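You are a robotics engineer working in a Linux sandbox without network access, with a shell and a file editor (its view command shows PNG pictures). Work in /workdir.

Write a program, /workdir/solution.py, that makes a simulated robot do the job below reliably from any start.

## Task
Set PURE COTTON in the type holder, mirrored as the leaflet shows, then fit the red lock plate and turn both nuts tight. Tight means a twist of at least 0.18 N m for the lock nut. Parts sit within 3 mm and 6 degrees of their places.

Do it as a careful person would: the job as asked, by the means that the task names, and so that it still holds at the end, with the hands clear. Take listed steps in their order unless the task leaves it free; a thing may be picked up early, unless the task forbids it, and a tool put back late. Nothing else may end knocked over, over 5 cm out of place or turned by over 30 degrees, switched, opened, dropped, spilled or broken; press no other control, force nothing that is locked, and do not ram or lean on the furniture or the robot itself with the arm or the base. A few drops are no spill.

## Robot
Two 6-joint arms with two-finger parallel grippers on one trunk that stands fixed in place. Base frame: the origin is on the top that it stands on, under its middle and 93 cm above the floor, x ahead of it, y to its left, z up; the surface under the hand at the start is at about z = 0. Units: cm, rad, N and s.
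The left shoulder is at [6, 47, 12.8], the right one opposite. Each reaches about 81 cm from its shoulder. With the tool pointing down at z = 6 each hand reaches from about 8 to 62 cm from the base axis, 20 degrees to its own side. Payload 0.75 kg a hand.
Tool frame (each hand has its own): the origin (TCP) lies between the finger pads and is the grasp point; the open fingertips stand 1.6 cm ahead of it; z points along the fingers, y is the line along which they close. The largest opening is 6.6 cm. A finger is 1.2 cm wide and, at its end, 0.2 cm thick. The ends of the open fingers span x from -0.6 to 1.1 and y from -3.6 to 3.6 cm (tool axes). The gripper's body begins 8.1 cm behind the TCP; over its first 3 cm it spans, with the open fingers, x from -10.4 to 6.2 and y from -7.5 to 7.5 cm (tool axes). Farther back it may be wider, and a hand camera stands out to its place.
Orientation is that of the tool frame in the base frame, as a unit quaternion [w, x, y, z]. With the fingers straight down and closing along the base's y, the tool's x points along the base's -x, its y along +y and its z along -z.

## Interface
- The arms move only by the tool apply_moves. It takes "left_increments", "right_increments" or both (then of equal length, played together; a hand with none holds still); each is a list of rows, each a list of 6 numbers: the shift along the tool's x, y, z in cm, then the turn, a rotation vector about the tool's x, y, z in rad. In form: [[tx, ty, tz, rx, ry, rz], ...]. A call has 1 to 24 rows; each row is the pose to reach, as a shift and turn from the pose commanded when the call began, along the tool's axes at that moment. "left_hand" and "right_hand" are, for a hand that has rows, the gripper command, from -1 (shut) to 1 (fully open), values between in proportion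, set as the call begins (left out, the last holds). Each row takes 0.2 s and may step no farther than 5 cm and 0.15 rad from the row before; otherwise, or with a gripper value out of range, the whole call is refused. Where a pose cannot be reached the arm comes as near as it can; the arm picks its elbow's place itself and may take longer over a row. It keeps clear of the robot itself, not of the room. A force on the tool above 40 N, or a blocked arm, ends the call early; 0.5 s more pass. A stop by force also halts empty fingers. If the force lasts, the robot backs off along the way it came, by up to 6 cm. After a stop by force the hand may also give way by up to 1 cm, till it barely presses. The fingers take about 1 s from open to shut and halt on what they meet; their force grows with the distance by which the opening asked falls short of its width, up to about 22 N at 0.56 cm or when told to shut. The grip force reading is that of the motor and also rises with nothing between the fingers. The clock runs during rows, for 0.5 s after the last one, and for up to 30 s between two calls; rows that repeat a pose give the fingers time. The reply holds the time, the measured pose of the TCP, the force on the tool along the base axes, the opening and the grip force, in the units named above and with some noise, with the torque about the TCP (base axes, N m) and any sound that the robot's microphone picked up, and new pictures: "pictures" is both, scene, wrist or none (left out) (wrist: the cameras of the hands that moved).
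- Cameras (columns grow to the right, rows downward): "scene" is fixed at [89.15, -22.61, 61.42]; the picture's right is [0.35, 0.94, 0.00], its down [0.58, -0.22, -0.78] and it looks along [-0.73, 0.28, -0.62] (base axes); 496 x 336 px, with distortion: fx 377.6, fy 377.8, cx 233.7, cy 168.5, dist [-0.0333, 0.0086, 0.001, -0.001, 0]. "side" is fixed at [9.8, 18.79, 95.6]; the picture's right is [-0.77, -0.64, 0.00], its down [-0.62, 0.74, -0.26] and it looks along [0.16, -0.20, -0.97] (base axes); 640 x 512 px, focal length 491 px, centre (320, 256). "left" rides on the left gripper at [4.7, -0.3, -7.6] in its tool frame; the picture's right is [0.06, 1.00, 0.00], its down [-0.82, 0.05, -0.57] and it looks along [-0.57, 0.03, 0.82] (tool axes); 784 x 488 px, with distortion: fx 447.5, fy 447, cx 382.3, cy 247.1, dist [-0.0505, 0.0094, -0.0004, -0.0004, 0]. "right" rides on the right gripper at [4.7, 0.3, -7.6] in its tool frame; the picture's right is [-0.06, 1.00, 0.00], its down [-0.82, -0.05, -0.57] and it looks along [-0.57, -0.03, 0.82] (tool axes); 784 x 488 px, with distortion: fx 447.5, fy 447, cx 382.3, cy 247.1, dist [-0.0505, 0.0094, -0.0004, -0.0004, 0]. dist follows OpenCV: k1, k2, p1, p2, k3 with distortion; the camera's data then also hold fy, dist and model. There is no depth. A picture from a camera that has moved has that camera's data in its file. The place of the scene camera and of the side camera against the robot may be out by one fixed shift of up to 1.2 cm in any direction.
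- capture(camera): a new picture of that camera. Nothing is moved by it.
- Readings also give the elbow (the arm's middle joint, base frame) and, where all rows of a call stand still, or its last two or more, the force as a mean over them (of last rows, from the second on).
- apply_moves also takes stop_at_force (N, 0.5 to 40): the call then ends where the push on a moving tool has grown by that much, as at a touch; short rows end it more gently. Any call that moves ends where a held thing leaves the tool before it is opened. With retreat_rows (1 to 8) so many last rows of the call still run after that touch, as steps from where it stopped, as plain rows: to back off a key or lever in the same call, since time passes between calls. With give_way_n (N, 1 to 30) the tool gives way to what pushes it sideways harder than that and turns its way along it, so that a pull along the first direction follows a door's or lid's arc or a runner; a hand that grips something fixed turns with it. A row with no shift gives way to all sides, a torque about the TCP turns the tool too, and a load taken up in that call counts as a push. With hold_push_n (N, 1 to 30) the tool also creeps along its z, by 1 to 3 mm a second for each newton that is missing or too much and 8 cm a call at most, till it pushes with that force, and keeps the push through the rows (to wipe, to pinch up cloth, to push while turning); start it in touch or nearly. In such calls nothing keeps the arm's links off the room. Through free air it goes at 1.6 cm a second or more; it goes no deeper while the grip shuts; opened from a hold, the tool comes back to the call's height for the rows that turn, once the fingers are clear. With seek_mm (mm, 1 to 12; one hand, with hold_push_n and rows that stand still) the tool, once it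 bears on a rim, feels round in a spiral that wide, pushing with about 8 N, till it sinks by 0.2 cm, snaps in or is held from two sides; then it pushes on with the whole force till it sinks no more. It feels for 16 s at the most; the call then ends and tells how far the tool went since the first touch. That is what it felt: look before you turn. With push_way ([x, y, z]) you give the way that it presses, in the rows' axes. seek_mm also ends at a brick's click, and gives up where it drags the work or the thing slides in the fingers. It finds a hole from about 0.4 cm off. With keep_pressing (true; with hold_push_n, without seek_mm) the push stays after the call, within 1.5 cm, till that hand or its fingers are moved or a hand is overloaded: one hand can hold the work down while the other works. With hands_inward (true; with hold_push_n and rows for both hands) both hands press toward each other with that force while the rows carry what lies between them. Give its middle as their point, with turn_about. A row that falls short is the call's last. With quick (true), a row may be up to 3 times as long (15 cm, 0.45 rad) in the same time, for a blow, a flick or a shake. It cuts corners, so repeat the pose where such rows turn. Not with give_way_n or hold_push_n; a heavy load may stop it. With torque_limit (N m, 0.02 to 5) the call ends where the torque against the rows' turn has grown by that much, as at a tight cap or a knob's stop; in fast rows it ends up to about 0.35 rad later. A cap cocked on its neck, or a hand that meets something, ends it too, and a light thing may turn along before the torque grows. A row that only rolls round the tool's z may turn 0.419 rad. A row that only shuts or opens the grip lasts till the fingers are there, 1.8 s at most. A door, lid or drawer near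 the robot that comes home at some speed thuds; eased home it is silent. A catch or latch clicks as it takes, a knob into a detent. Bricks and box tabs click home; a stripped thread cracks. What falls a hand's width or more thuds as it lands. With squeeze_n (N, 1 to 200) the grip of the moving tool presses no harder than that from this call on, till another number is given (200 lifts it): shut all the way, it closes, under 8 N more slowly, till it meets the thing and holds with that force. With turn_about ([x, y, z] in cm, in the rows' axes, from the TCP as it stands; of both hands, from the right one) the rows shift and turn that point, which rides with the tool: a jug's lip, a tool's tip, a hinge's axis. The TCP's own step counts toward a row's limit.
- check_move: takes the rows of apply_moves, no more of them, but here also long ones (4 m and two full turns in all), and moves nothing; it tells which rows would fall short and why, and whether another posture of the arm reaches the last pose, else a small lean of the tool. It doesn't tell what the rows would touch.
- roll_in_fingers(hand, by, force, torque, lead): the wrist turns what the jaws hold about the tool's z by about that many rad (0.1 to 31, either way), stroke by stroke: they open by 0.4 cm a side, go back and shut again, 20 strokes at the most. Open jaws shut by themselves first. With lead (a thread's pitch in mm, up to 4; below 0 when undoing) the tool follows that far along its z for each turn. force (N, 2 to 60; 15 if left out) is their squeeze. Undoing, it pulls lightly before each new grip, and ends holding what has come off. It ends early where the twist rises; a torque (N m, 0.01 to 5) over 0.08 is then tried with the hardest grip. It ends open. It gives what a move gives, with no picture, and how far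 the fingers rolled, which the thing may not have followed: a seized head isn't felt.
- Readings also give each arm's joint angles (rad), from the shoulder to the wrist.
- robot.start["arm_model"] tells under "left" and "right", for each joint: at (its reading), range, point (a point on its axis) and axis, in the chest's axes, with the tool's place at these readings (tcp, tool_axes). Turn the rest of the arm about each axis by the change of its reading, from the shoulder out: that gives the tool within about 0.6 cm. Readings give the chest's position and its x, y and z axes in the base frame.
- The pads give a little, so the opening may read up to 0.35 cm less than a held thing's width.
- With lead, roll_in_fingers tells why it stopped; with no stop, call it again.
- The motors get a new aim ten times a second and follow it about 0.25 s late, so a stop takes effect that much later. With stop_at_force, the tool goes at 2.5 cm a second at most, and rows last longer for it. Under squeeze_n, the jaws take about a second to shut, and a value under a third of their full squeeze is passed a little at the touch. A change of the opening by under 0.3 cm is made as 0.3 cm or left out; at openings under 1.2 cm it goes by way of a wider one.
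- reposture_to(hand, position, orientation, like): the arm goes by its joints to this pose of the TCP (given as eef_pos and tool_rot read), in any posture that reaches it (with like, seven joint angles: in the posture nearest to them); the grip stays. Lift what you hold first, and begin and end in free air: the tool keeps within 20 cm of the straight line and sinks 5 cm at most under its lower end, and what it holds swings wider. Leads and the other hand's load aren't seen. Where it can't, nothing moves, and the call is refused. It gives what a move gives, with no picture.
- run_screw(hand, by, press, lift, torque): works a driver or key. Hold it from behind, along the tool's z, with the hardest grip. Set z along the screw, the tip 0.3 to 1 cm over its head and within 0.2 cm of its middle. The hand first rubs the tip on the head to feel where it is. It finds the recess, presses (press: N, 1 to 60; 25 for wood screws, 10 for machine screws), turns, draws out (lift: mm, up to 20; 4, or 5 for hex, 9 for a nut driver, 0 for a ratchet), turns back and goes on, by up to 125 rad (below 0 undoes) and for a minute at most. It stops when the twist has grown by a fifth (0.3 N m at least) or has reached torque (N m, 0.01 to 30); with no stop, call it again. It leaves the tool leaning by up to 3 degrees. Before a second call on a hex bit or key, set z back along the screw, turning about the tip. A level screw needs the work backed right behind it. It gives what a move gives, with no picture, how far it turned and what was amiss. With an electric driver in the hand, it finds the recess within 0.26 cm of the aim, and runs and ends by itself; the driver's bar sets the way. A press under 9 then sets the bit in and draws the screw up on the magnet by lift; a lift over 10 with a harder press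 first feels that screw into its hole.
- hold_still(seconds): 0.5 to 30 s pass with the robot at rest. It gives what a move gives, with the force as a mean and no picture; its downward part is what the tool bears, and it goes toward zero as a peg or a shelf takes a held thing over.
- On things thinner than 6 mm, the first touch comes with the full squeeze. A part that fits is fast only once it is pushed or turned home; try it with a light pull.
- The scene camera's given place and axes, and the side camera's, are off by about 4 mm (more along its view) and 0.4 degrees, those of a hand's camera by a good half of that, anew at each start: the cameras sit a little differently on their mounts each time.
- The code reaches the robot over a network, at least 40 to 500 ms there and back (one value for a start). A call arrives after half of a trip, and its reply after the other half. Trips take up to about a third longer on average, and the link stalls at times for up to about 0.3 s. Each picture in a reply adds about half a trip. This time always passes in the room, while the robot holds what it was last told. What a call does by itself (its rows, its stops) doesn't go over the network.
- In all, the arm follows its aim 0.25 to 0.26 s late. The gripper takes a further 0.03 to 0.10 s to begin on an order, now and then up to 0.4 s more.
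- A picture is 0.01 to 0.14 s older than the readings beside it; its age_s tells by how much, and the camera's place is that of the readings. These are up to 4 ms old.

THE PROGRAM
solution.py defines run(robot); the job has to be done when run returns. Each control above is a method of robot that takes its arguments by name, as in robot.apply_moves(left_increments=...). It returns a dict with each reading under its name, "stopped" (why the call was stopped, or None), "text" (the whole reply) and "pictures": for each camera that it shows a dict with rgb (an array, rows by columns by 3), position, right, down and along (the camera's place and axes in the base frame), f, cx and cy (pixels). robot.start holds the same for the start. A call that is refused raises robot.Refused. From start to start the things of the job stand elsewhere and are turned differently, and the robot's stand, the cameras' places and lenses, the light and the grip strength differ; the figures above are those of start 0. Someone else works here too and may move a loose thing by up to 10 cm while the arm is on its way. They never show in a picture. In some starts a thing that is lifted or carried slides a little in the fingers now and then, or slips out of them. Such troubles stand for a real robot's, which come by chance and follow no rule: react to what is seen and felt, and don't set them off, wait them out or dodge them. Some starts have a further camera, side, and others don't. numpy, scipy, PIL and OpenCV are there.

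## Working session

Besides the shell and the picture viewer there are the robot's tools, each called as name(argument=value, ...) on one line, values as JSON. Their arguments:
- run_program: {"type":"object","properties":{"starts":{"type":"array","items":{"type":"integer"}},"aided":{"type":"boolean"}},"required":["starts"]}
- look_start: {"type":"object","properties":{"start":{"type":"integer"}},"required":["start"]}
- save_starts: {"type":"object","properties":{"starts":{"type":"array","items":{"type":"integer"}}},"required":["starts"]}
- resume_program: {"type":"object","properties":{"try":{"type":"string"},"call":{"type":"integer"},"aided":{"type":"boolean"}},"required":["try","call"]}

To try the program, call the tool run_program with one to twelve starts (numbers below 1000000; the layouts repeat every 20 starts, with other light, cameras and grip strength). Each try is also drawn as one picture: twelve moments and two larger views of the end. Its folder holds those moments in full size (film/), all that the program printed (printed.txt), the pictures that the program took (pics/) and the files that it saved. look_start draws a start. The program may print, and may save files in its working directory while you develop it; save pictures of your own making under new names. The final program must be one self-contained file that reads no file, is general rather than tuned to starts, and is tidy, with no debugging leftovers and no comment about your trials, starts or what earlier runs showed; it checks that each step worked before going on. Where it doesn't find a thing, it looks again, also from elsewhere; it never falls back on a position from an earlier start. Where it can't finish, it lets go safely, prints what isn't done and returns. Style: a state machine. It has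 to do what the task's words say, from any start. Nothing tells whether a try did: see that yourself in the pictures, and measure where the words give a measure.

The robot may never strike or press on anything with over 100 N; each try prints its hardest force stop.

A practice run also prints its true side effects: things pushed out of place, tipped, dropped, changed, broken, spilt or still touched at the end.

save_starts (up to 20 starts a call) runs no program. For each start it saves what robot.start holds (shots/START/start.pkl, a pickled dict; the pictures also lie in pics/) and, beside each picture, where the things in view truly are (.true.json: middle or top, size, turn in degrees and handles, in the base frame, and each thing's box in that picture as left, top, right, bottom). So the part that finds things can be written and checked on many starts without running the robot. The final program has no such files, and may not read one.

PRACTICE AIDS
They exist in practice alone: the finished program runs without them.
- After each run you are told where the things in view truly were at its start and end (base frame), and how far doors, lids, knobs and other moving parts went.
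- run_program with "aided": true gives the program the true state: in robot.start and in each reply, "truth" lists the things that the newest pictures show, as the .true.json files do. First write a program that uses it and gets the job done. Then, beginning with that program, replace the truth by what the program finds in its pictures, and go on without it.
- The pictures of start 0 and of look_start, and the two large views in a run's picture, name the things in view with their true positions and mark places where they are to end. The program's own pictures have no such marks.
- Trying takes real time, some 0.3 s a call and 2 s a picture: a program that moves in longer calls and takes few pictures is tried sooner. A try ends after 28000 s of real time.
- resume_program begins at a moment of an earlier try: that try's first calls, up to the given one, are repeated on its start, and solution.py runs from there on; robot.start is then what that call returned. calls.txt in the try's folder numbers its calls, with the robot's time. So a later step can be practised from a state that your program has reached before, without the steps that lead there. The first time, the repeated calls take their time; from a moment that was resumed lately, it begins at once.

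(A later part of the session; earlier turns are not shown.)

```bash
cd /workdir; cat src/h_skills.py
```

```text
# ---------------------------------------------------------------- skills

class HolderLost(Trouble):
    """The holder is not where it was."""


Match = collections.namedtuple('Match', 'score holder info model')


class Skills:
    """Moving and looking with one arm at a time, while the other stays parked."""

    def __init__(self, robot):
        self.link, self.calibration = Link(robot), Calibration()
        self.arms = [Arm(side, self.link, self.calibration) for side in ('right', 'left')]
        self.bench = None

    def park(self, arm):
        side = np.sign(arm.kinematics.shoulder[1])
        self.travel(pose(rot(Z * side * -20 * DEG) @ DOWN, (27, 41 * side, 22)), arm=arm)

    def use(self, arm):
        if arm is not self.arm:
            self.park(self.arm)
            self.arm = arm

    def travel(self, target, opening=None, arm=None):
        """Go to a pose; where the direct way comes near to the trunk, swing away from that first."""
        arm = arm or self.arm
        ends = np.array([arm.angles, arm.joints_for(target)])
        if arm.kinematics.trunk_room(np.linspace(*ends, 30)).min() < arm.TRUNK_MARGIN - 0.5:
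            for joints in ends:
                self.go_over(arm, np.r_[min(joints[0], 1.15), joints[1] - 0.15, joints[2:]], opening)
        self.go_over(arm, ends[1], opening)

    def go_over(self, arm, joints, opening):
        """Take the joints to these angles, with the shoulder raised as far as the things in the way ask for."""
        way = np.linspace(arm.angles, joints, 30)
        raises = np.outer(np.arange(0, 0.6, 0.05), (0, -1, 0, 0, 0, 0))
        tools = arm.kinematics.forward(way + raises[:, None] + arm.offsets)
        room = self.bench.terrain().headroom(tools, max(arm.gap, opening or 0), arm.load)
        needed = np.minimum(2.3, np.maximum(room[0, 0] + np.arange(30), 0) - 0.05)
        needed = np.minimum(needed, np.maximum(room[0, -1] + np.arange(30)[::-1], 0) - 0.05)
        up = raises[np.minimum((room - needed).min(1), 0).argmax()]
        arm.follow(way[0], way[-1], -up[1], opening=opening)

    def look_at(self, point, distance, bearing, slant, arms=None, earlier=()):
        """A picture of a point, taken as nearly as can be from that bearing and slant, unlike earlier ones."""
        wanted = rot(Z * bearing) @ rot(Y * slant) @ -Z
        terrain, options = self.bench.terrain(), []
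        for arm, farther in itertools.product(arms or [self.arm], (0, 6)):
            tools, rays = viewpoints(arm, terrain, point, distance + farther)
            costs = 14 * angle_between(rays, wanted) + arm.effort(tools) + 3 * angle_between(tools[:, :3, 2], -Z)
            costs += 0.5 * farther + 6 * (arm is not self.arm) + 30 * (angle_between(rays, -Z) > 58 * DEG)
            for view in earlier:
                costs += 40 * np.maximum(45 * DEG - angle_between(rays, point - view.pose[:3, 3]), 0)
            options += [(costs.min(), arm, tools[costs.argmin()])] if len(tools) else []
        if not options:
            raise Trouble('no viewpoint is in reach')
        _, arm, tool = min(options, key=lambda option: option[0])
        self.use(arm)
        self.travel(tool, opening=None if arm.load else arm.FULL_GAP)
        return arm.look()

    def bearing_of(self, point):
        """The direction from the working arm's shoulder to a point."""
        return np.arctan2(*(point - self.arm.kinematics.shoulder)[1::-1])

    def match_holder(self, view, cover=(), by_ends=False):
        """Fit the edges of the holder and of what is set in it. Returns its pose as the picture has it.

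        Of fits that are nearly as good, the one nearest to what was expected is taken.
        With `by_ends` the score is no better than that of the holder's crosswise edges.
        """
        calibration, expected = self.calibration, self.calibration.holder()

        def model(mean):
            return inv(calibration.holder(mean)) @ view.camera_model(mean)

        def bodies():
            return [Body(HOLDER, expected)] + [Body(p.kind.shape, expected @ p.spot, p.play) for p in self.bench.places if p.filled]

        doubt = calibration.doubt(model)
        spread = np.sqrt(np.diag(doubt))
        reach = int(np.clip(2.5 * np.hypot(spread[:2].max() * view.scale(expected[:3, 3]), spread[3:5].max() * view.focal[0]), 9, 66))
        rolls = np.arange(-int(70 * spread[5]), int(70 * spread[5]) + 1) * 2 * DEG
        options = []
        for start in [view.pose] + camera_guesses(view, bodies(), reach, rolls, 3, cover):
            moved = bodies()
            camera, info = fit(view, moved, (10, 7, 5, 3, 2, 2), cover, 3 * doubt, start)
            score = sum(body.score * body.count for body in moved) / max(sum(body.count for body in moved), 60)
            holder = view.pose @ inv(camera) @ expected
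            if by_ends:
                ends = Body(HOLDER_ENDS, holder)
                fit(view, [ends], (2,), list(cover) + [Body(part.kind.shape, part.pose) for part in self.bench.set_parts(holder)])
                score = min(score, ends.score + 0.1)
            change = pose_to_twist(inv(view.pose) @ camera)
            options.append((score - 0.005 * change @ np.linalg.solve(doubt, change), Match(score, holder, info, model)))
        return max(options, key=lambda option: option[0])[1]

    def learn(self, view, match):
        """Let the calibration take in a picture of the holder, if it shows that well."""
        return match.score > 0.62 and self.calibration.update(match.model, inv(match.holder) @ view.pose, match.info, Calibration.PLAY)

    def see_holder(self, view, cover=()):
        """The holder's pose as this picture has it, which cancels the arm's errors near here."""
        self.calibration.loosen_holder(0.2)
        match = self.match_holder(view, cover)
        if match.score < 0.5:
            raise HolderLost('the holder is not where it was')
        self.calibration.put_holder(match.holder, 0.05)
        return match.holder

    def see_load(self, view):
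        """Find how the part sits between the fingers, where it may have slid or swung."""
        arm, load = self.arm, self.arm.load
        closing = abs(load.pose[1, :3])
        spread = np.r_[0.3 - 0.22 * closing, 0.02 + (0.01 if load.kind is NUT else 0.1) * closing]
        best = None
        for swing, x, z in sorted(grid((0, -0.2, 0.2, -0.45, 0.45), (0, -0.35, 0.35), (0, -0.35, 0.4)), key=norm):
            start = pose(rot(Y * swing), TIP + (x, 0, z)) @ shift(*-TIP) @ load.pose
            body = Body(load.kind.shape, inv(arm.mount()) @ start, spread, held=True)
            fit(view, [body], (12, 7, 4, 2, 2))
            if best is None or body.score > best.score + (0.07 if swing else 0.03):
                best = body
            if best.score > 0.7:
                break
        if best.score > 0.4:
            load.pose = arm.mount() @ best.pose
        return best

    def see_place(self, view, holder, place):
        """The fit of the part in a place, and how far it is off in the holder's axes (shift and turn).

        It is taken to sit as it should unless another pose fits clearly better.
        """
        cover = [Body(HOLDER, holder)] + [Body(p.kind.shape, holder @ p.spot) for p in self.bench.places if p.filled and p is not place]
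        loose = np.maximum(3 * place.play, (0.3, 0.15, 0.2, 0.05, 0.05, 0.001))
        starts = [(0, z, place.play, 0.15) for z in (0, 0.55) if z < place.tolerance[2]] + [(0, 0, loose, 0), (0, 0.55, loose, 0), (0.35, 0, loose, 0)]
        fits = [(fitted(view, place.kind, holder @ shift(x, 0, z) @ place.spot, spread, (8, 5, 3, 2), cover), favour) for x, z, spread, favour in starts]
        body, _ = max(fits, key=lambda option: option[0].score + option[1])
        return body, offset_from(holder, place.spot, body.pose)

    def sight(self):
        """Look at the held part and the holder together; returns the holder's pose."""
        view = self.arm.look()
        load = self.see_load(view)
        if load.score <= 0.4:
            raise Trouble(f'the {self.arm.load.kind.name} cannot be made out between the fingers')
        view.clear &= ~view.shadow(apply(view.pose @ load.pose, self.arm.load.kind.hull), 8)
        return self.see_holder(view)

    def steer(self, target, within, rounds=4):
        """Bring the fingertips to a pose by small steps, to `within` so much along the holder's axes.

        Returns how far off they still are.
        """
        arm, axes = self.arm, self.bench.holder[:3, :3]
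        for left in range(rounds, -1, -1):
            miss = (apply(arm.tool, TIP) - apply(target, TIP)) @ axes
            wrong, askew = abs(miss) > within, norm(rotvec(arm.tool[:3, :3].T @ target[:3, :3])) > 1.6 * DEG
            if not left or not (askew or wrong.any()):
                return miss
            if askew or wrong[2] or norm(miss * wrong) > 0.33:
                arm.nudge(target, 0.6)
            else:
                arm.trim(axes @ -(miss * wrong))

    def let_go(self, opening, back):
        """Open the fingers and draw the hand back."""
        self.arm.load = None
        self.arm.grip(opening)
        self.arm.lift(back)

    def over_nut(self, arm, foot):
        """The tool's poses, from the first to the last of the longest stroke that it can make round a nut."""
        terrain, rolls = self.bench.terrain(), np.linspace(-2.6, 2.6, 27)
        outward = unit((foot - arm.kinematics.shoulder) * (1, 1, 0))
        for lean in np.arange(0, 10, 3) * DEG:
            tool = pose(rot(np.cross(outward, Z) * lean) @ DOWN, foot) @ shift(0, 0, -TIP[2])
            tools = tool @ pose(turns(2, rolls - arm.hand_of * arm.joints_for(tool)[5]))
            good = arm.can_reach(tools) & (terrain.over(carry(tools, BODY_POINTS), 1).min(-1) > 0.8)
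            stroke = max((list(run) for free, run in itertools.groupby(range(len(rolls)), good.__getitem__) if free), key=len, default=[])
            if len(stroke) > 8:
                return lean - 0.004 * len(stroke), tools[stroke]
        return np.inf, None
```

```bash
cd /workdir; cat src/f_bench.py src/g_plan.py
```

```text
# ---------------------------------------------------------------- what lies where

class Place:
    """Where a part belongs, in the holder's frame, and the places that have to be filled before it.

    The part begins to be guided `entry` above its `spot` and is let go `depth` above it. `play` is how it
    may sit there, `tolerance` how far off it may be seen to be (shift and turn).
    """

    def __init__(self, kind, spot, after, entry, depth, play, tolerance):
        self.kind, self.spot, self.after, self.entry, self.depth = kind, spot, list(after), entry, depth
        self.play, self.tolerance = np.array(play), np.array(tolerance)
        self.filled = self.tight = False


def offset_from(holder, spot, T):
    """The shift and turn of a pose from a spot on the holder, in the holder's axes."""
    seen = inv(holder) @ T
    return np.r_[seen[:3, 3] - spot[:3, 3], rotvec(seen[:3, :3] @ spot[:3, :3].T)]


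def list_places():
    types = []
    for names, side in ROWS:
        x, row = WALL_X, []
        for kind in map(TYPES.get, names):
            row.append(Place(kind, shift(x + kind.size[0] / 2, side * ROW_Y, FLOOR), row, RAIL - FLOOR, 0.05,
                             (0.06, 0.04, 0.02, 0.003, 0.003, 0.025), (0.3, 0.2, 0.3, 0.1, 0.1, 0.1)))
            x += kind.size[0]
        types += row
    plate = Place(PLATE, shift(STUD_X - PLATE_HOLE_X, 0, FLOOR), types, STUD_TOP - FLOOR, 1.2,
                  (0.04, 0.04, 0.02, 0.003, 0.003, 0.01), (0.3, 0.3, 0.25, 0.06, 0.08, 0.08))
    top = FLOOR + PLATE.size[2]
    nuts = [Place(NUT, shift(STUD_X, side * STUD_Y, top), [plate], STUD_TOP - top, 0.7,
                  (0.04, 0.04, 0.3, 0.01, 0.01, 0), (0.3, 0.3, 1., 0.15, 0.15, 7)) for side in (1, -1)]
    return types + [plate] + nuts


class Terrain:
    """Heights of everything on the table, for keeping the hand clear of it.

    `strip` is the width of the free table between the mat and the leaflet.
    """
    CELL, LOW, COUNT = 0.25, np.array([-20., -70.]), np.array([440, 560])

    def __init__(self, mat, solids, strip=3.6):
        spots = np.stack(np.meshgrid(*(low + self.CELL * np.arange(count) for low, count in zip(self.LOW, self.COUNT)), [0.]), -1)[:, :, 0]
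        far, right = np.moveaxis(apply(inv(mat), spots)[..., :2] * (1, -1) - MAT_SIZE / 2, -1, 0)
        paper = apply(inv(mat @ flat_pose(7.4, 24.6, 0, 11 * DEG)), spots)[..., :2].min(-1)
        self.height = np.float32(np.maximum.reduce([
            MAT_TOP * (beyond_mat(mat, spots) < 0),
            np.clip(2 * (far - strip), 0, 40),                  # the leaflet
            11.7 * (paper > 0),                                 # the stack of paper
            3.6 * (right > 4.8), 6.6 * (right > 6.4),           # the tools beside the mat
            6 * (norm(spots) < 5)]))                            # the foot of the robot's trunk
        for points in solids:
            mask = np.zeros(self.height.shape, np.uint8)
            cv2.fillConvexPoly(mask, cv2.convexHull(np.int32(np.round((points[:, :2] - self.LOW) / self.CELL * 16))), 1, cv2.LINE_8, 4)
            np.maximum(self.height, mask * np.float32(points[:, 2].max()), out=self.height)
        self._widened = {}

    def over(self, points, margin):
        """How high points are over the highest thing within a margin of them."""
        if margin not in self._widened:
            size = 2 * int(margin / self.CELL) + 1
            self._widened[margin] = cv2.dilate(self.height, cv2.getStructuringElement(cv2.MORPH_ELLIPSE, (size, size)))
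        at = np.clip(np.round((points[..., :2] - self.LOW) / self.CELL), 0, self.COUNT - 1).astype(int)
        return points[..., 2] - self._widened[margin][at[..., 1], at[..., 0]]

    def hand_fits(self, tools, gaps, fingers=FINGER_POINTS):
        """Whether the hand has room at these poses, to work between things."""
        fingers = np.vstack([points for gap in gaps for points in on_fingers(fingers, gap)])
        return (self.over(carry(tools, BODY_POINTS), 1).min(-1) > 0.8) & (self.over(carry(tools, fingers), 0.25).min(-1) > 0.1)

    def headroom(self, tools, gap, load=None):
        """How high the hand and its load pass over things."""
        points = np.vstack([BODY_POINTS, *on_fingers(FINGER_POINTS, gap)] + ([load.hull] if load else []))
        return self.over(carry(tools, points), 1.5).min(-1)


class Bench:
    """The mat, the holder with its places, and the loose parts."""

    def __init__(self, mat, calibration):
        self.mat, self.calibration = mat, calibration
        self.places, self.parts, self.foreign = list_places(), [], []
        self.holder_known = False

    @property
    def holder(self):
        return self.calibration.holder()

    def set_parts(self, holder=None):
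        holder = self.holder if holder is None else holder
        return [Part(place.kind, holder @ place.spot) for place in self.places if place.filled]

    def open_places(self):
        return [place for place in self.places if not place.filled and all(other.filled for other in place.after)]

    def unfill(self, place, part):
        """Count a place's part, and those that come after it, as loose parts that lie on the holder."""
        for other in self.places:
            if other.filled and place in other.after and other.kind is not NUT:
                other.filled = False
                self.add(Part(other.kind, self.holder @ other.spot))
        place.filled = False
        self.add(part)

    def place_of(self, part):
        """The open place in which a part sits already, if there is one."""
        for place in self.open_places():
            for turn in place.kind.turns * (place.kind is part.kind):
                if (abs(offset_from(self.holder, place.spot @ turn, part.pose)) < place.tolerance).all():
                    return place

    def on_holder(self, part):
        return box_distance(apply(inv(self.holder), part.centre)[:2], -HOLDER_SIZE / 2, HOLDER_SIZE / 2) < 0.6

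    def outward(self, point):
        """The direction in which a point lies from the mat, or from its middle if it is well on it."""
        own = apply(inv(self.mat), point)[:2]
        beyond = own - np.clip(own, 2 - MAT_SIZE / 2, MAT_SIZE / 2 - 2)
        return self.mat[:3, :2] @ unit(beyond if beyond.any() else own)

    def add(self, part):
        """Take in a part in the stead of whatever was thought to lie there; any good picture overrules it."""
        part.distance = np.inf
        self.parts = [other for other in self.parts if norm(other.centre - part.centre) > 1.3] + [part]

    def doubt(self, part):
        part.kind, part.sure = PLATE if part.kind is PLATE else BLOCK, False

    def forget(self):
        """Let new pictures overrule all that is known of the loose parts. Tipped ones are measured anew."""
        self.parts = [part for part in self.parts if part.upright]
        for part in self.parts:
            part.distance = np.inf

    def terrain(self, without=None):
        solids = [part.hull for part in self.parts + self.foreign + self.set_parts() if part is not without]
        if self.holder_known:
            studs = [((STUD_X - 0.4, y - 0.4, 0), (STUD_X + 0.4, y + 0.4, STUD_TOP)) for y in (STUD_Y, -STUD_Y)]
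            solids += [apply(self.holder, corners(*box)) for box in HOLDER.boxes + studs]
        farthest = max((apply(inv(self.mat), part.centre)[0] for part in self.parts if part.sure), default=0)
        return Terrain(self.mat, solids, np.clip(farthest + 0.5 - MAT_SIZE[0] / 2, 3.6, 4.6))

    def observe(self, view):
        """Bring the list of loose parts up to date with a picture."""
        known = self.set_parts()
        seen = find_parts(view, self.mat, known)
        free = uncovered(view, known) & view.clear
        for part in seen:
            if self.on_holder(part):
                self.doubt(part)

        def same(old, new):
            return apart(view, old, new) < 1.7

        seen = [new for new in seen if new.sure or not any(same(old, new) for old in self.foreign)]
        for old in list(self.parts):
            matches = [new for new in seen if same(old, new)]
            if any(new.sure > old.sure or (new.sure == old.sure and new.distance < old.distance + 2) for new in matches):
                self.parts.remove(old)
            elif matches:
                seen = [new for new in seen if new not in matches]
            elif view.sees(view.project(old.hull)).all():
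                shadow = view.shadow(old.hull)
                if free[shadow].all() and (view.brass | view.red)[shadow].mean() < 0.1:
                    self.parts.remove(old)
        self.parts += seen

    def confirm(self, view, expected):
        """The part that was expected, with its pose as a close picture has it; None if it isn't there."""
        part = min(self.parts, key=lambda part: norm(part.centre - expected.centre), default=None)
        if part is None or part.kind is not expected.kind or not part.sure or norm(part.centre - expected.centre) > 2:
            return None
        up = abs(part.pose[2, :3])
        spread = np.r_[0.4 - 0.2 * up, 0.01 + 0.1 * up * (part.kind is not NUT) + 0.05 * (up.max() < 0.99)]
        cover = [Body(HOLDER, self.holder)] + [Body(other.kind.shape, other.pose) for other in self.parts + self.set_parts() if other is not part]
        flat_nut = part.kind is NUT and up[2] > 0.99
        body = searched_flat_nut(view, part.centre, spread, 24, cover) if flat_nut else searched(view, part, spread, 24, cover)
        if body.score < 0.45:
            self.doubt(part)
            return None
        part.pose = body.pose
        return part


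# ---------------------------------------------------------------- choosing grips and viewpoints

DOWN = np.diag([-1., 1, -1])
ATTITUDES = np.array([rot(Z * yaw) @ DOWN @ rot(Y * pitch) @ rot(X * lean)
                      for yaw, pitch, lean in grid(range(0, 360, 15), range(-24, 49, 12), range(-30, 31, 15)) * DEG])
APPROACH = shift(0, 0, -5)

# `tool` is the hand's pose in the part's frame before it shuts, `hold` the part's in the hand's afterward.
# With no `opening` the fingers stand shut beside the part, to push it.
Grip = collections.namedtuple('Grip', 'arm part tool hold opening fitting cost')
# `spot` is where the part is left: in the holder's frame if it goes to a `place`, else in the base frame.
Plan = collections.namedtuple('Plan', 'grip place spot cost')


def viewpoints(arm, terrain, targets, distance):
    """Tool poses in which the camera has one of the targets in free sight, and its lines of sight."""
    mount = arm.mount()
    ray = mount[:3, :3] @ unit(np.array([0, -0.37 if arm.load else -0.14, 1]))
    tools = pose(ATTITUDES, np.reshape(targets, (-1, 1, 3)) - ATTITUDES @ (mount[:3, 3] + ray * distance)).reshape(-1, 4, 4)
    tools = tools[arm.can_reach(tools)]
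    sight = carry(tools, mount[:3, 3] + np.outer(np.linspace(0, distance - 5, 8), ray))
    tools = tools[(terrain.headroom(tools, arm.FULL_GAP, arm.load) > 2.5) & (terrain.over(sight, 0).min(-1) > 0)]
    return tools, tools[:, :3, :3] @ ray


def can_approach(arm, terrain, tools):
    """Whether the hand gets to these poses, from where it hovers and looks."""
    hovers = tools @ APPROACH
    return arm.can_reach(tools) & arm.can_reach(hovers, 0.3) & terrain.hand_fits(hovers, [arm.FULL_GAP])


def grips_of(bench, arms, part):
    """All ways to take hold of a part that are in reach and leave the hand room.

    Where room is short the fingers open less wide, and at last their tips may brush what is under them.
    """
    terrain, kind, grips = bench.terrain(without=part), part.kind, []
    depth = kind.depth if part.upright else max(kind.depth, 0.3 * (kind is not PLATE))
    for (k, axis), sign in itertools.product(enumerate(kind.closings), (1, -1)):
        y = part.pose[:3, :3] @ axis * sign
        if abs(y[2]) > 0.5:
            continue
        down, width = unit(y * y[2] - Z), np.ptp(kind.hull @ axis)
        pitch, skew = (grid(range(-40, 41, 10), [0] if kind in (NUT, PLATE) else [0, -20, 20]) * DEG).T
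        z = Rotation.from_rotvec(np.outer(pitch, y)).apply(down)
        tips = part.centre + np.outer(depth - 0.53 * abs(np.sin(pitch)), down)
        square = pose(np.stack([np.cross(y, z), y + 0 * z, z], -1), tips) @ shift(*-TIP)
        tools = pose(Rotation.from_rotvec(np.outer(skew, down)).as_matrix() @ square[:, :3, :3], tips) @ shift(*-TIP)
        costs = 3 * abs(pitch) + 4 * pitch ** 2 + 15 * abs(skew)
        fitting = (part.upright and k < kind.fitting) & (skew == 0) & (abs(pitch) < (25 if kind is NUT else 45) * DEG)
        for arm in arms:
            left = can_approach(arm, terrain, tools)
            for room, brush, dearer in ((2., 0, 0), (1.1, 0, 3), (1.1, 0.4, 15)):
                opening = min(width + room, arm.FULL_GAP)
                fits = left & terrain.hand_fits(shift(0, 0, brush) @ tools, (width + 0.5, opening))
                fits &= terrain.hand_fits(tools @ shift(0, 0, -2), [opening])
                grips += [Grip(arm, part, inv(part.pose) @ tools[n], inv(square[n]) @ part.pose, opening,
                               fitting[n], costs[n] + dearer + 0.5 * arm.effort(tools[n])) for n in np.flatnonzero(fits)]
                left &= ~fits & (skew == 0)
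    return grips


def plan_fit(bench, grips, place):
    """The cheapest of these grips with which the part goes straight to its place."""
    plans = []
    for arm in {grip.arm for grip in grips if grip.fitting}:
        options = [(grip, place.spot @ turn) for grip in grips if grip.fitting and grip.arm is arm for turn in place.kind.turns]
        tools = bench.holder @ np.array([spot for _, spot in options]) @ inv(np.array([grip.hold for grip, _ in options]))
        good = arm.can_reach(tools, 1.5) & arm.can_reach(shift(0, 0, 6) @ tools, 0.2)
        good &= bench.terrain().hand_fits(tools, [3], FINGER_POINTS[FINGER_POINTS[:, 2] < -1])
        costs = np.array([grip.cost for grip, _ in options]) + 0.3 * arm.effort(tools) + 3 * (~arm.can_reach(tools, 3))
        plans += [Plan(options[n][0], place, options[n][1], costs[n]) for n in np.flatnonzero(good)]
    return min(plans, key=lambda plan: plan.cost, default=None)


def ways_to_rest(part):
    """Attitudes for putting a part down: (as it is let go, as it comes to rest, cost).

    A part that is let go within 20 degrees of standing on a side falls onto that side.
    """
    R = part.pose[:3, :3]
    sides = [side for side in np.vstack([np.eye(3), -np.eye(3)]) if side[2] == 0]
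    if part.kind is NUT and R[2, 2] > -0.98:
        sides = [unit(R[2] * (1, 1, 0))]
    ups = [(Z, 0)] if R[2, 2] > -0.5 else []
    if R[2, 2] < 0.5:
        ups += [(side, 20) for side in sides if (R @ side)[2] > 0.5 or R[2, 2] <= -0.5]
    for up, cost in ups:
        turn = rotvec(turn_between(R @ up, Z))
        for short in (0, 10 * DEG, 20 * DEG):
            if not short or short < norm(turn) - 20 * DEG:
                yield rot(turn - short * unit(turn)) @ R, rot(turn) @ R, cost + 8 * short


def can_go_on(bench, arms, part):
    """Whether a part that lay so could be set, or if it lies on its side, be stood up."""
    grips = grips_of(bench, arms, part)
    if part.upright:
        return all(plan_fit(bench, grips, place) for place in [p for p in bench.places if p.kind is part.kind and not p.filled][:1])
    return tilt_of(part.pose) < 0.2 or any(grip.tool[2, 2] < -0.55 for grip in grips)


def plan_put(bench, arms, grips, anyhow=False):
    """A grip and a free spot on the mat where the part lies better for what comes next.

    With `anyhow` any spot will do, at worst the one that the part came from.
    """
    if not grips:
        return None
    part = grips[0].part
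    terrain, kind = bench.terrain(without=part), part.kind
    radius = norm(kind.size[:2]) / 2
    spots = apply(bench.mat, grid(np.arange(-16, 16.1, 1.5), np.arange(-22.5, 23, 1.5), [MAT_TOP]))
    spots = spots[(terrain.over(spots, radius + 1.6) > -0.1) & (beyond_mat(bench.mat, spots) < -radius - 0.8)]
    nearness = 0.15 * norm(spots[:, :2] - (27, 0)) + 0.05 * norm(spots - part.centre)
    spots, nearness = spots[np.argsort(nearness)[:70]], np.sort(nearness)[:70]
    yaws = turns(2, np.arange(0, 360, 20) * DEG)
    options = [(grip.cost + cost, grip, let_go, rest) for grip in grips for let_go, rest, cost in ways_to_rest(part)
               if (let_go @ grip.hold[:3, :3].T)[2, 2] < -np.cos(46 * DEG)]
    checks = 0
    for cost, grip, let_go, rest in sorted(options, key=lambda option: option[0])[:60 if len(spots) else 0]:
        def lying(R):
            lowest = ((kind.hull - kind.middle) @ R.T)[:, 2].min()
            return (pose(yaws @ R, spots[:, None] - Z * lowest) @ shift(*-kind.middle)).reshape(-1, 4, 4)

        tools = lying(let_go) @ inv(grip.hold)
        good = grip.arm.can_reach(tools, 2) & grip.arm.can_reach(shift(0, 0, 6) @ tools)
        good[good] = terrain.hand_fits(tools[good], (2.5, grip.opening)) & grip.arm.can_reach(tools[good] @ APPROACH, 0.5)
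        costs = np.repeat(nearness, len(yaws)) + 0.3 * grip.arm.effort(tools) + np.where(good, 0, np.inf)
        for _ in range(6):
            n = costs.argmin()
            if np.isinf(costs[n]) or checks > 60:
                break
            checks += 1
            there, part.pose = part.pose, lying(rest)[n]
            better = can_go_on(bench, arms, part) or anyhow and checks > 12
            part.pose = there
            if better:
                return Plan(grip, None, lying(let_go)[n], cost + costs[n])
            costs[n % len(yaws)::len(yaws)] += 5
            costs[n - n % len(yaws):][:len(yaws)] += 1
    return Plan(grips[0], None, part.pose, 0) if anyhow else None


def plan_push(bench, arms, part):
    """A push on one side of a part that has no room for a grip, which slides it to where it has."""
    around, terrain, hull, there = bench.terrain(), bench.terrain(without=part), part.hull, part.pose
    sides = [unit(axis * (sign, sign, 0)) for axis in there[:3, :3].T for sign in (1, -1) if abs(axis[2]) < 0.5]
    plans = []
    for way, length in itertools.product(sides, (2.5, 4.5)):
        steps = pose(position=np.outer(np.linspace(0, length, 4), way))
        part.pose = steps[-1] @ there
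        over_edge = beyond_mat(bench.mat, part.centre) > -1.5 and hull[:, 2].min() > MAT_TOP / 2
        room = not over_edge and terrain.over(carry(steps[1:], hull), 0).min() > -0.4 and len(grips_of(bench, arms, part))
        part.pose = there
        tip = part.centre + way * (((hull - part.centre) @ way).min() - 1.1)
        ground = max(hull[:, 2].min(), MAT_TOP * (beyond_mat(bench.mat, part.centre) < 0))
        tools = pose(ATTITUDES, (*tip[:2], ground + 0.35)) @ shift(*-TIP)
        stroke = shift(*way * 0.6) @ steps[:, None] @ tools
        for arm in arms if room else []:
            good = can_approach(arm, around, tools) & around.hand_fits(tools, [0]) & (arm.can_reach(stroke) & terrain.hand_fits(stroke, [0])).all(0)
            costs = 6 * angle_between(tools[:, :3, 2], -Z) + 0.3 * arm.effort(tools) - np.log(room)
            plans += [Plan(Grip(arm, part, inv(there) @ tools[n], None, 0, False, costs[n]), None, steps[-1] @ there, costs[n])
                      for n in np.flatnonzero(good)]
    return min(plans, key=lambda plan: plan.cost, default=None)
```

```bash
cd /workdir; cat src/e_arm.py
```

```text
# ---------------------------------------------------------------- the arms

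def turns(axis, angles):
    """Rotations about one of the coordinate axes, for an array of angles."""
    angles = np.asarray(angles, float)
    out = np.zeros(angles.shape + (3, 3))
    i, j = (axis + 1) % 3, (axis + 2) % 3
    out[..., axis, axis] = 1
    out[..., i, i] = out[..., j, j] = np.cos(angles)
    out[..., j, i] = np.sin(angles)
    out[..., i, j] = -out[..., j, i]
    return out


class Kinematics:
    """Closed-form kinematics of one arm; the left arm is the mirror image of the right."""
    JOINTS = [0, 1, 3, 4, 5, 6]
    TOOL_AXES = np.array([[0, 0, 1.], [0, 1, 0], [-1, 0, 0]])

    def __init__(self, side, start):
        model = start['arm_model'][side]
        points = np.array(model['point'])
        self.mirror = np.diag([1, -1 if side == 'left' else 1, 1, 1.])
        self.shoulder = points[1] + start['chest position']
        upper = points[3] - points[1]
        self.upper, self.fore, self.hand = norm(upper), norm(points[5] - points[3]), norm(model['tcp'] - points[5])
        reach = turns(2, model['at'][0]).T @ self.mirror[:3, :3] @ upper
        self.crank = np.arctan2(reach[0], reach[2]) - model['at'][1]
        self.limits = np.array(model['range'])[self.JOINTS]

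    def forward(self, q):
        q = np.moveaxis(q, -1, 0)
        upper = turns(2, q[0]) @ turns(1, q[1] + self.crank)
        fore = turns(2, q[0]) @ turns(1, q[1] + q[2] - np.pi / 2)
        tool = fore @ turns(0, q[3]) @ turns(1, q[4]) @ turns(0, q[5]) @ self.TOOL_AXES
        place = upper[..., 2] * self.upper + fore[..., 0] * self.fore + tool[..., 2] * self.hand
        return shift(*self.shoulder) @ self.mirror @ pose(tool, place) @ self.mirror

    def inverse(self, T):
        """Joint angles for one pose or an array of poses, and by how much the arm is short of stretched.

        The elbow stays a little bent even for a pose that is too far, or it might snap through.
        """
        T = self.mirror @ shift(*-self.shoulder) @ T @ self.mirror
        wrist = T[..., :3, 3] - self.hand * T[..., :3, 2]
        swing, distance = np.arctan2(wrist[..., 1], wrist[..., 0]), norm(wrist)
        bend = np.arccos(np.clip((distance ** 2 - self.upper ** 2 - self.fore ** 2) / (2 * self.upper * self.fore), -1, np.cos(0.12)))
        lift = (np.arctan2(norm(wrist[..., :2]), wrist[..., 2]) - self.crank
                - np.arctan2(self.fore * np.sin(bend), self.upper + self.fore * np.cos(bend)))
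        fore = turns(2, swing) @ turns(1, lift + bend + self.crank - np.pi / 2)
        M = np.swapaxes(fore, -1, -2) @ T[..., :3, :3] @ self.TOOL_AXES.T
        q = np.stack([swing, lift, bend + self.crank, np.arctan2(M[..., 1, 0], -M[..., 2, 0]),
                      np.arccos(np.clip(M[..., 0, 0], -1, 1)), np.arctan2(M[..., 0, 1], M[..., 0, 2])], -1)
        return q, self.upper + self.fore - distance

    def trunk_room(self, q):
        """How much room the hand and the forearm leave the trunk and the arm's own base at these joint angles."""
        tool, upper = self.forward(q), turns(2, q[..., 0]) @ turns(1, q[..., 1] + self.crank)
        elbow = self.shoulder + upper[..., 2] @ self.mirror[:3, :3] * self.upper
        forearm = np.linspace(tool[..., :3, 3] - self.hand * tool[..., :3, 2], elbow, 8)
        hand = carry(tool, np.vstack([BODY_POINTS, *on_fingers([TIP], 6.6)]))
        return np.minimum.reduce([from_trunk(hand).min(-1) - 2.7, from_trunk(forearm).min(0) - 6.6,
                                  norm((hand - self.shoulder)[..., :2]).min(-1) - 9.5])


class Calibration:
    """Kalman filter over each arm's joint offsets and camera mount, and the holder's place on the mat."""
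    PER_ARM = np.array([0.012, 0.015, 0.02, 0.05, 0.05, 0.05, 0.25, 0.25, 0.25, 0.005, 0.005, 0.005])
    PLAY = np.array([0.08, 0.08, 0.09, 0.007, 0.007, 0.005])

    def __init__(self):
        self.mean = np.zeros(27)
        self.covariance = np.diag(np.r_[self.PER_ARM, self.PER_ARM, 3, 3, 0.2] ** 2)

    def holder(self, mean=None):
        x, y, yaw = (self.mean if mean is None else mean)[24:]
        return flat_pose(x, y, MAT_TOP, yaw)

    def put_holder(self, T, spread):
        self.mean[24:] = T[0, 3], T[1, 3], yaw_of(T)
        self.covariance[24:] = self.covariance[:, 24:] = 0
        self.loosen_holder(spread)

    def loosen_holder(self, spread):
        self.covariance[24:, 24:] += np.diag(np.array([spread, spread, spread / 10]) ** 2)

    def linearise(self, predict):
        """A predicted pose, and how it changes (along its own axes) with the filter's state."""
        base = predict(self.mean)
        back = inv(base)
        J = np.zeros((6, len(self.mean)))
        for k in range(len(self.mean)):
            D = (back @ predict(self.mean + 1e-5 * (np.arange(len(self.mean)) == k))) / 1e-5
            J[:, k] = D[0, 3], D[1, 3], D[2, 3], D[2, 1], D[0, 2], D[1, 0]
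        return base, J

    def doubt(self, predict):
        """The covariance of a predicted pose."""
        J = self.linearise(predict)[1]
        return J @ self.covariance @ J.T + np.diag(self.PLAY ** 2)

    def update(self, predict, measured, info, play, gate=40):
        """Take in a measured pose unless it is too far from the predicted one."""
        noise = np.linalg.inv(info + np.diag([0.1] * 3 + [10] * 3)) + np.diag(np.square(play))
        before = self.mean.copy()
        for _ in range(2):
            predicted, J = self.linearise(predict)
            miss = pose_to_twist(inv(predicted) @ measured) + J @ (self.mean - before)
            total = J @ self.covariance @ J.T + noise
            if miss @ np.linalg.solve(total, miss) > gate:
                self.mean = before
                return False
            gain = self.covariance @ J.T @ np.linalg.inv(total)
            self.mean = before + gain @ miss
        self.covariance = self.covariance - gain @ total @ gain.T
        return True


class Trouble(Exception):
    """A step did not go as it should."""


class Arm:
    """One arm. Poses given to and returned by it are true ones, as far as the calibration knows.

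    `load` is the part that it holds, with its pose in the tool frame. `sag` is how far the joints would
    rest from their commands if they had no friction. `barred` are postures that it was stopped short of.
    """
    FULL_GAP, TRUNK_MARGIN = 6.6, 2.5

    def __init__(self, side, link, calibration):
        self.side, self.link, self.calibration = side, link, calibration
        self.kinematics = Kinematics(side, link.reading)
        self.first, self.hand_of = (0, -1) if side == 'left' else (12, 1)
        self.command, self.sag = self.kinematics.forward(self.angles), np.zeros(6)
        self.load = self.open_view = None
        self.calibrated, self.surveyed, self.barred = False, 0, []

    def read(self, name):
        return self.link.reading[f'{self.side}_{name}']

    @property
    def angles(self):
        """The joints as they are read."""
        return np.array(self.read('joint angles'))[Kinematics.JOINTS]

    @property
    def joints(self):
        """The joints as they are commanded."""
        return self.kinematics.inverse(self.command)[0]

    @property
    def rolled(self):
        """How far the last joint has turned about the tool's z."""
        return self.hand_of * self.joints[5]

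    @property
    def friction(self):
        """How far friction lets each joint trail its command; the shoulder's grows with the reach."""
        return np.array([2, 0.37 * norm((self.command[:3, 3] - self.kinematics.shoulder)[:2]), 6.5, 2.5, 3.2, 2.5]) / 1000

    @property
    def offsets(self):
        return self.calibration.mean[self.first:self.first + 6]

    @property
    def gap(self):
        return self.read('finger_gap')

    @property
    def twist(self):
        """The torque that resists the tool's rolling forward."""
        return -np.dot(self.read('wrist_torque'), self.command[:3, 2])

    def mount(self, mean=None):
        mean = self.calibration.mean if mean is None else mean
        return CAMERA_MOUNT[self.side] @ twist_to_pose(mean[self.first + 6:self.first + 12])

    def tool_model(self):
        """The tool's present true pose as a function of the calibration's state."""
        q = self.angles
        return lambda mean: self.kinematics.forward(q + mean[self.first:self.first + 6])

    @property
    def tool(self):
        return self.tool_model()(self.calibration.mean)

    @property
    def carried(self):
        return Part(self.load.kind, self.tool @ self.load.pose)

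    def joints_for(self, T):
        return self.kinematics.inverse(T)[0] - self.offsets

    def can_reach(self, T, slack=1.0):
        q, left = self.kinematics.inverse(T)
        q = q - self.offsets
        low, high = self.kinematics.limits.T
        free = (q > low + 0.13).all(-1) & (q < high - 0.13).all(-1) & (q[..., 4] > 0.3) & (abs(q[..., 3]) < 1.7)
        for joints in self.barred:
            free &= abs(q - joints).max(-1) > 0.15
        return free & (left > slack) & (self.kinematics.trunk_room(q) > self.TRUNK_MARGIN)

    def effort(self, T):
        """Roughly the seconds that it takes to get to a pose."""
        return (abs(self.joints_for(T) - self.joints) * (2.5, 2.5, 2, 1.4, 1.4, 1.4)).max(-1)

    def path(self, stations, step):
        """Commanded poses that take the joints through these stations in steps that a row can make."""
        out = []
        for a, b in zip(stations, stations[1:]):
            for count in range(1, 200):
                poses = self.kinematics.forward(np.linspace(a, b, count + 1))
                steps = inv(poses[:-1]) @ poses[1:]
                if norm(steps[:, :3, 3]).max() <= step and norm(rotvec(steps[:, :3, :3])).max() <= 0.14:
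                    break
            out += list(poses[1:])
        return out

    def play(self, poses, opening=None, **options):
        """Send commanded poses (as they would be read); returns why the arm stopped early, if it did."""
        if opening is not None:
            options[f'{self.side}_hand'] = float(np.clip(2 * opening / self.FULL_GAP - 1, -1, 1))
        stopped = None
        for first in range(0, len(poses), 24):
            batch = poses[first:first + 24]
            options[f'{self.side}_increments'] = [pose_to_twist(inv(self.command) @ T).tolist() for T in batch]
            reply = self.link.call('apply_moves', **options)
            stopped = reply['stopped'] or ('out of reach' if 'out of reach' in reply['text'] else None)
            self.command = self.kinematics.forward(self.angles) if stopped else batch[-1]
            if stopped:
                break
        if self.load and self.gap < 1.2:
            raise Trouble(f'the {self.load.kind.name} slipped out of the {self.side} hand')
        return stopped

    def move(self, poses, **options):
        stopped = self.play(poses, **options)
        if stopped:
            self.barred = self.barred[-5:] + [self.kinematics.inverse(poses[-1])[0]]
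            raise Trouble(f'the {self.side} arm was stopped: {stopped}')

    def follow(self, start, end, up, **options):
        """Take the joints from start to end with the shoulder raised by `up`.

        The shoulder comes down last, so that friction leaves the tool a little high and never low.
        """
        shoulder, trail = np.eye(6)[1], self.friction[1] + self.sag[1]
        first, last = start - shoulder * (up + trail), end - shoulder * max(up + trail, 0.075)
        poses = self.path([self.joints, first, last], 4.) + self.path([last, end], 2.5)
        self.move(poses + poses[-1:], **options)
        self.sag[1] = self.angles[1] - end[1] + self.friction[1]

    def nudge(self, target, step=0.5, **options):
        """Go to a pose nearby.

        Each joint's command first leaps ahead by what friction will take up. In the end it comes back
        to where the joint is not strained, so that this does not creep on.
        """
        here, there, friction = self.angles, self.joints_for(target), self.friction
        self.sag = np.clip(self.sag, here - self.joints - friction, here - self.joints + friction)
        lead = friction * np.clip((there - here) / 0.003, -1, 1) - self.sag
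        poses = self.path([self.joints, here + lead], 4.) + self.path([here + lead, there + lead], step)
        self.move(poses + [poses[-1], self.kinematics.forward(there - self.sag)], **options)
        self.sag += 0.7 * (self.angles - there)

    def trim(self, by):
        """Shift the fingertips a little with the wrist alone, which has the least friction."""
        wrist, tip = apply(self.tool, [-Z * self.kinematics.hand, TIP])
        self.nudge(pose(turn_between(tip - wrist, tip + by - wrist), wrist) @ shift(*-wrist) @ self.tool)

    def lift(self, by):
        self.nudge(shift(*by) @ self.tool, 1.5)

    def aim_higher(self, by):
        """Shift the command alone, which changes how hard the soft arm bears down on what it holds."""
        self.move([shift(0, 0, by) @ self.command])

    def feel(self):
        """Press down lightly and feel round in a small spiral, till the load sinks onto its stud."""
        self.play([self.command] * 3, hold_push_n=2, seek_mm=3, push_way=(-self.tool[2, :3]).tolist())
        self.command = self.kinematics.forward(self.angles)

    def roll(self, by, rate, **options):
        """Turn the last joint alone, at `rate` a row."""
        shares = np.linspace(0, 1, int(np.ceil(abs(by) / rate)) + 1)[1:]
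        return self.play([self.command @ pose(rot(Z * by * share)) for share in [*shares, 1, 1]], **options)

    def grip(self, opening, rows=3):
        self.play([self.command] * rows, opening)

    def look(self):
        """A picture from the hand's camera, with its calibrated pose and the fingers masked out."""
        view = View(self.link.robot.capture(camera=self.side)['pictures'][self.side])
        tool = self.tool_model()
        view.camera_model = lambda mean: tool(mean) @ self.mount(mean)
        view.pose = view.camera_model(self.calibration.mean)
        self.hide_fingers(view)
        return view

    def hide_fingers(self, view):
        for solid in FINGER_SOLIDS:
            for points in on_fingers(solid, self.gap):
                view.clear &= ~view.shadow(apply(view.pose @ inv(self.mount()), points), 4)

    def would_show(self, tools, points):
        """For each tool pose and each point, whether a type there would be seen well enough to be read."""
        cameras = tools @ self.mount()
        pixels = self.open_view.pixels(carry(inv(cameras), points))
        rays = cameras[:, None, :3, 3] - points
        return self.open_view.sees(pixels) & (norm(rays) < 36) & (angle_between(rays, Z) < 42 * DEG)

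    def calibrate_mount(self, picture):
        """Find where the camera sits from the outline of the open fingers."""
        view = View(picture)
        fingers = Body(Shape([line for lines in on_fingers(FINGER_EDGES, self.gap) for line in lines], spacing=0.15), np.eye(4))
        view.pose = self.mount()
        self.open_view = View(picture)
        self.hide_fingers(self.open_view)
        self.open_view.clear = cv2.distanceTransform(np.uint8(self.open_view.clear), cv2.DIST_L2, 3) > 32
        doubt = np.diag(self.calibration.PER_ARM[6:] ** 2)
        best = 0, None, None
        for offset in np.vstack([np.zeros(3), corners((-0.22,) * 3, (0.22,) * 3)]):
            mount, info = fit(view, [fingers], (20, 12, 7, 4, 2), doubt=doubt, start=view.pose @ shift(*offset))
            if fingers.score > best[0]:
                best = fingers.score, mount, info
        return best[0] > 0.7 and self.calibration.update(self.mount, best[1], best[2], [0.02, 0.02, 0.03, 0.002, 0.002, 0.002])


class Link:
    """The robot and its newest readings."""

    def __init__(self, robot):
        self.robot, self.reading = robot, robot.start

    def call(self, name, **arguments):
        self.reading = getattr(self.robot, name)(**arguments)
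        return self.reading
```

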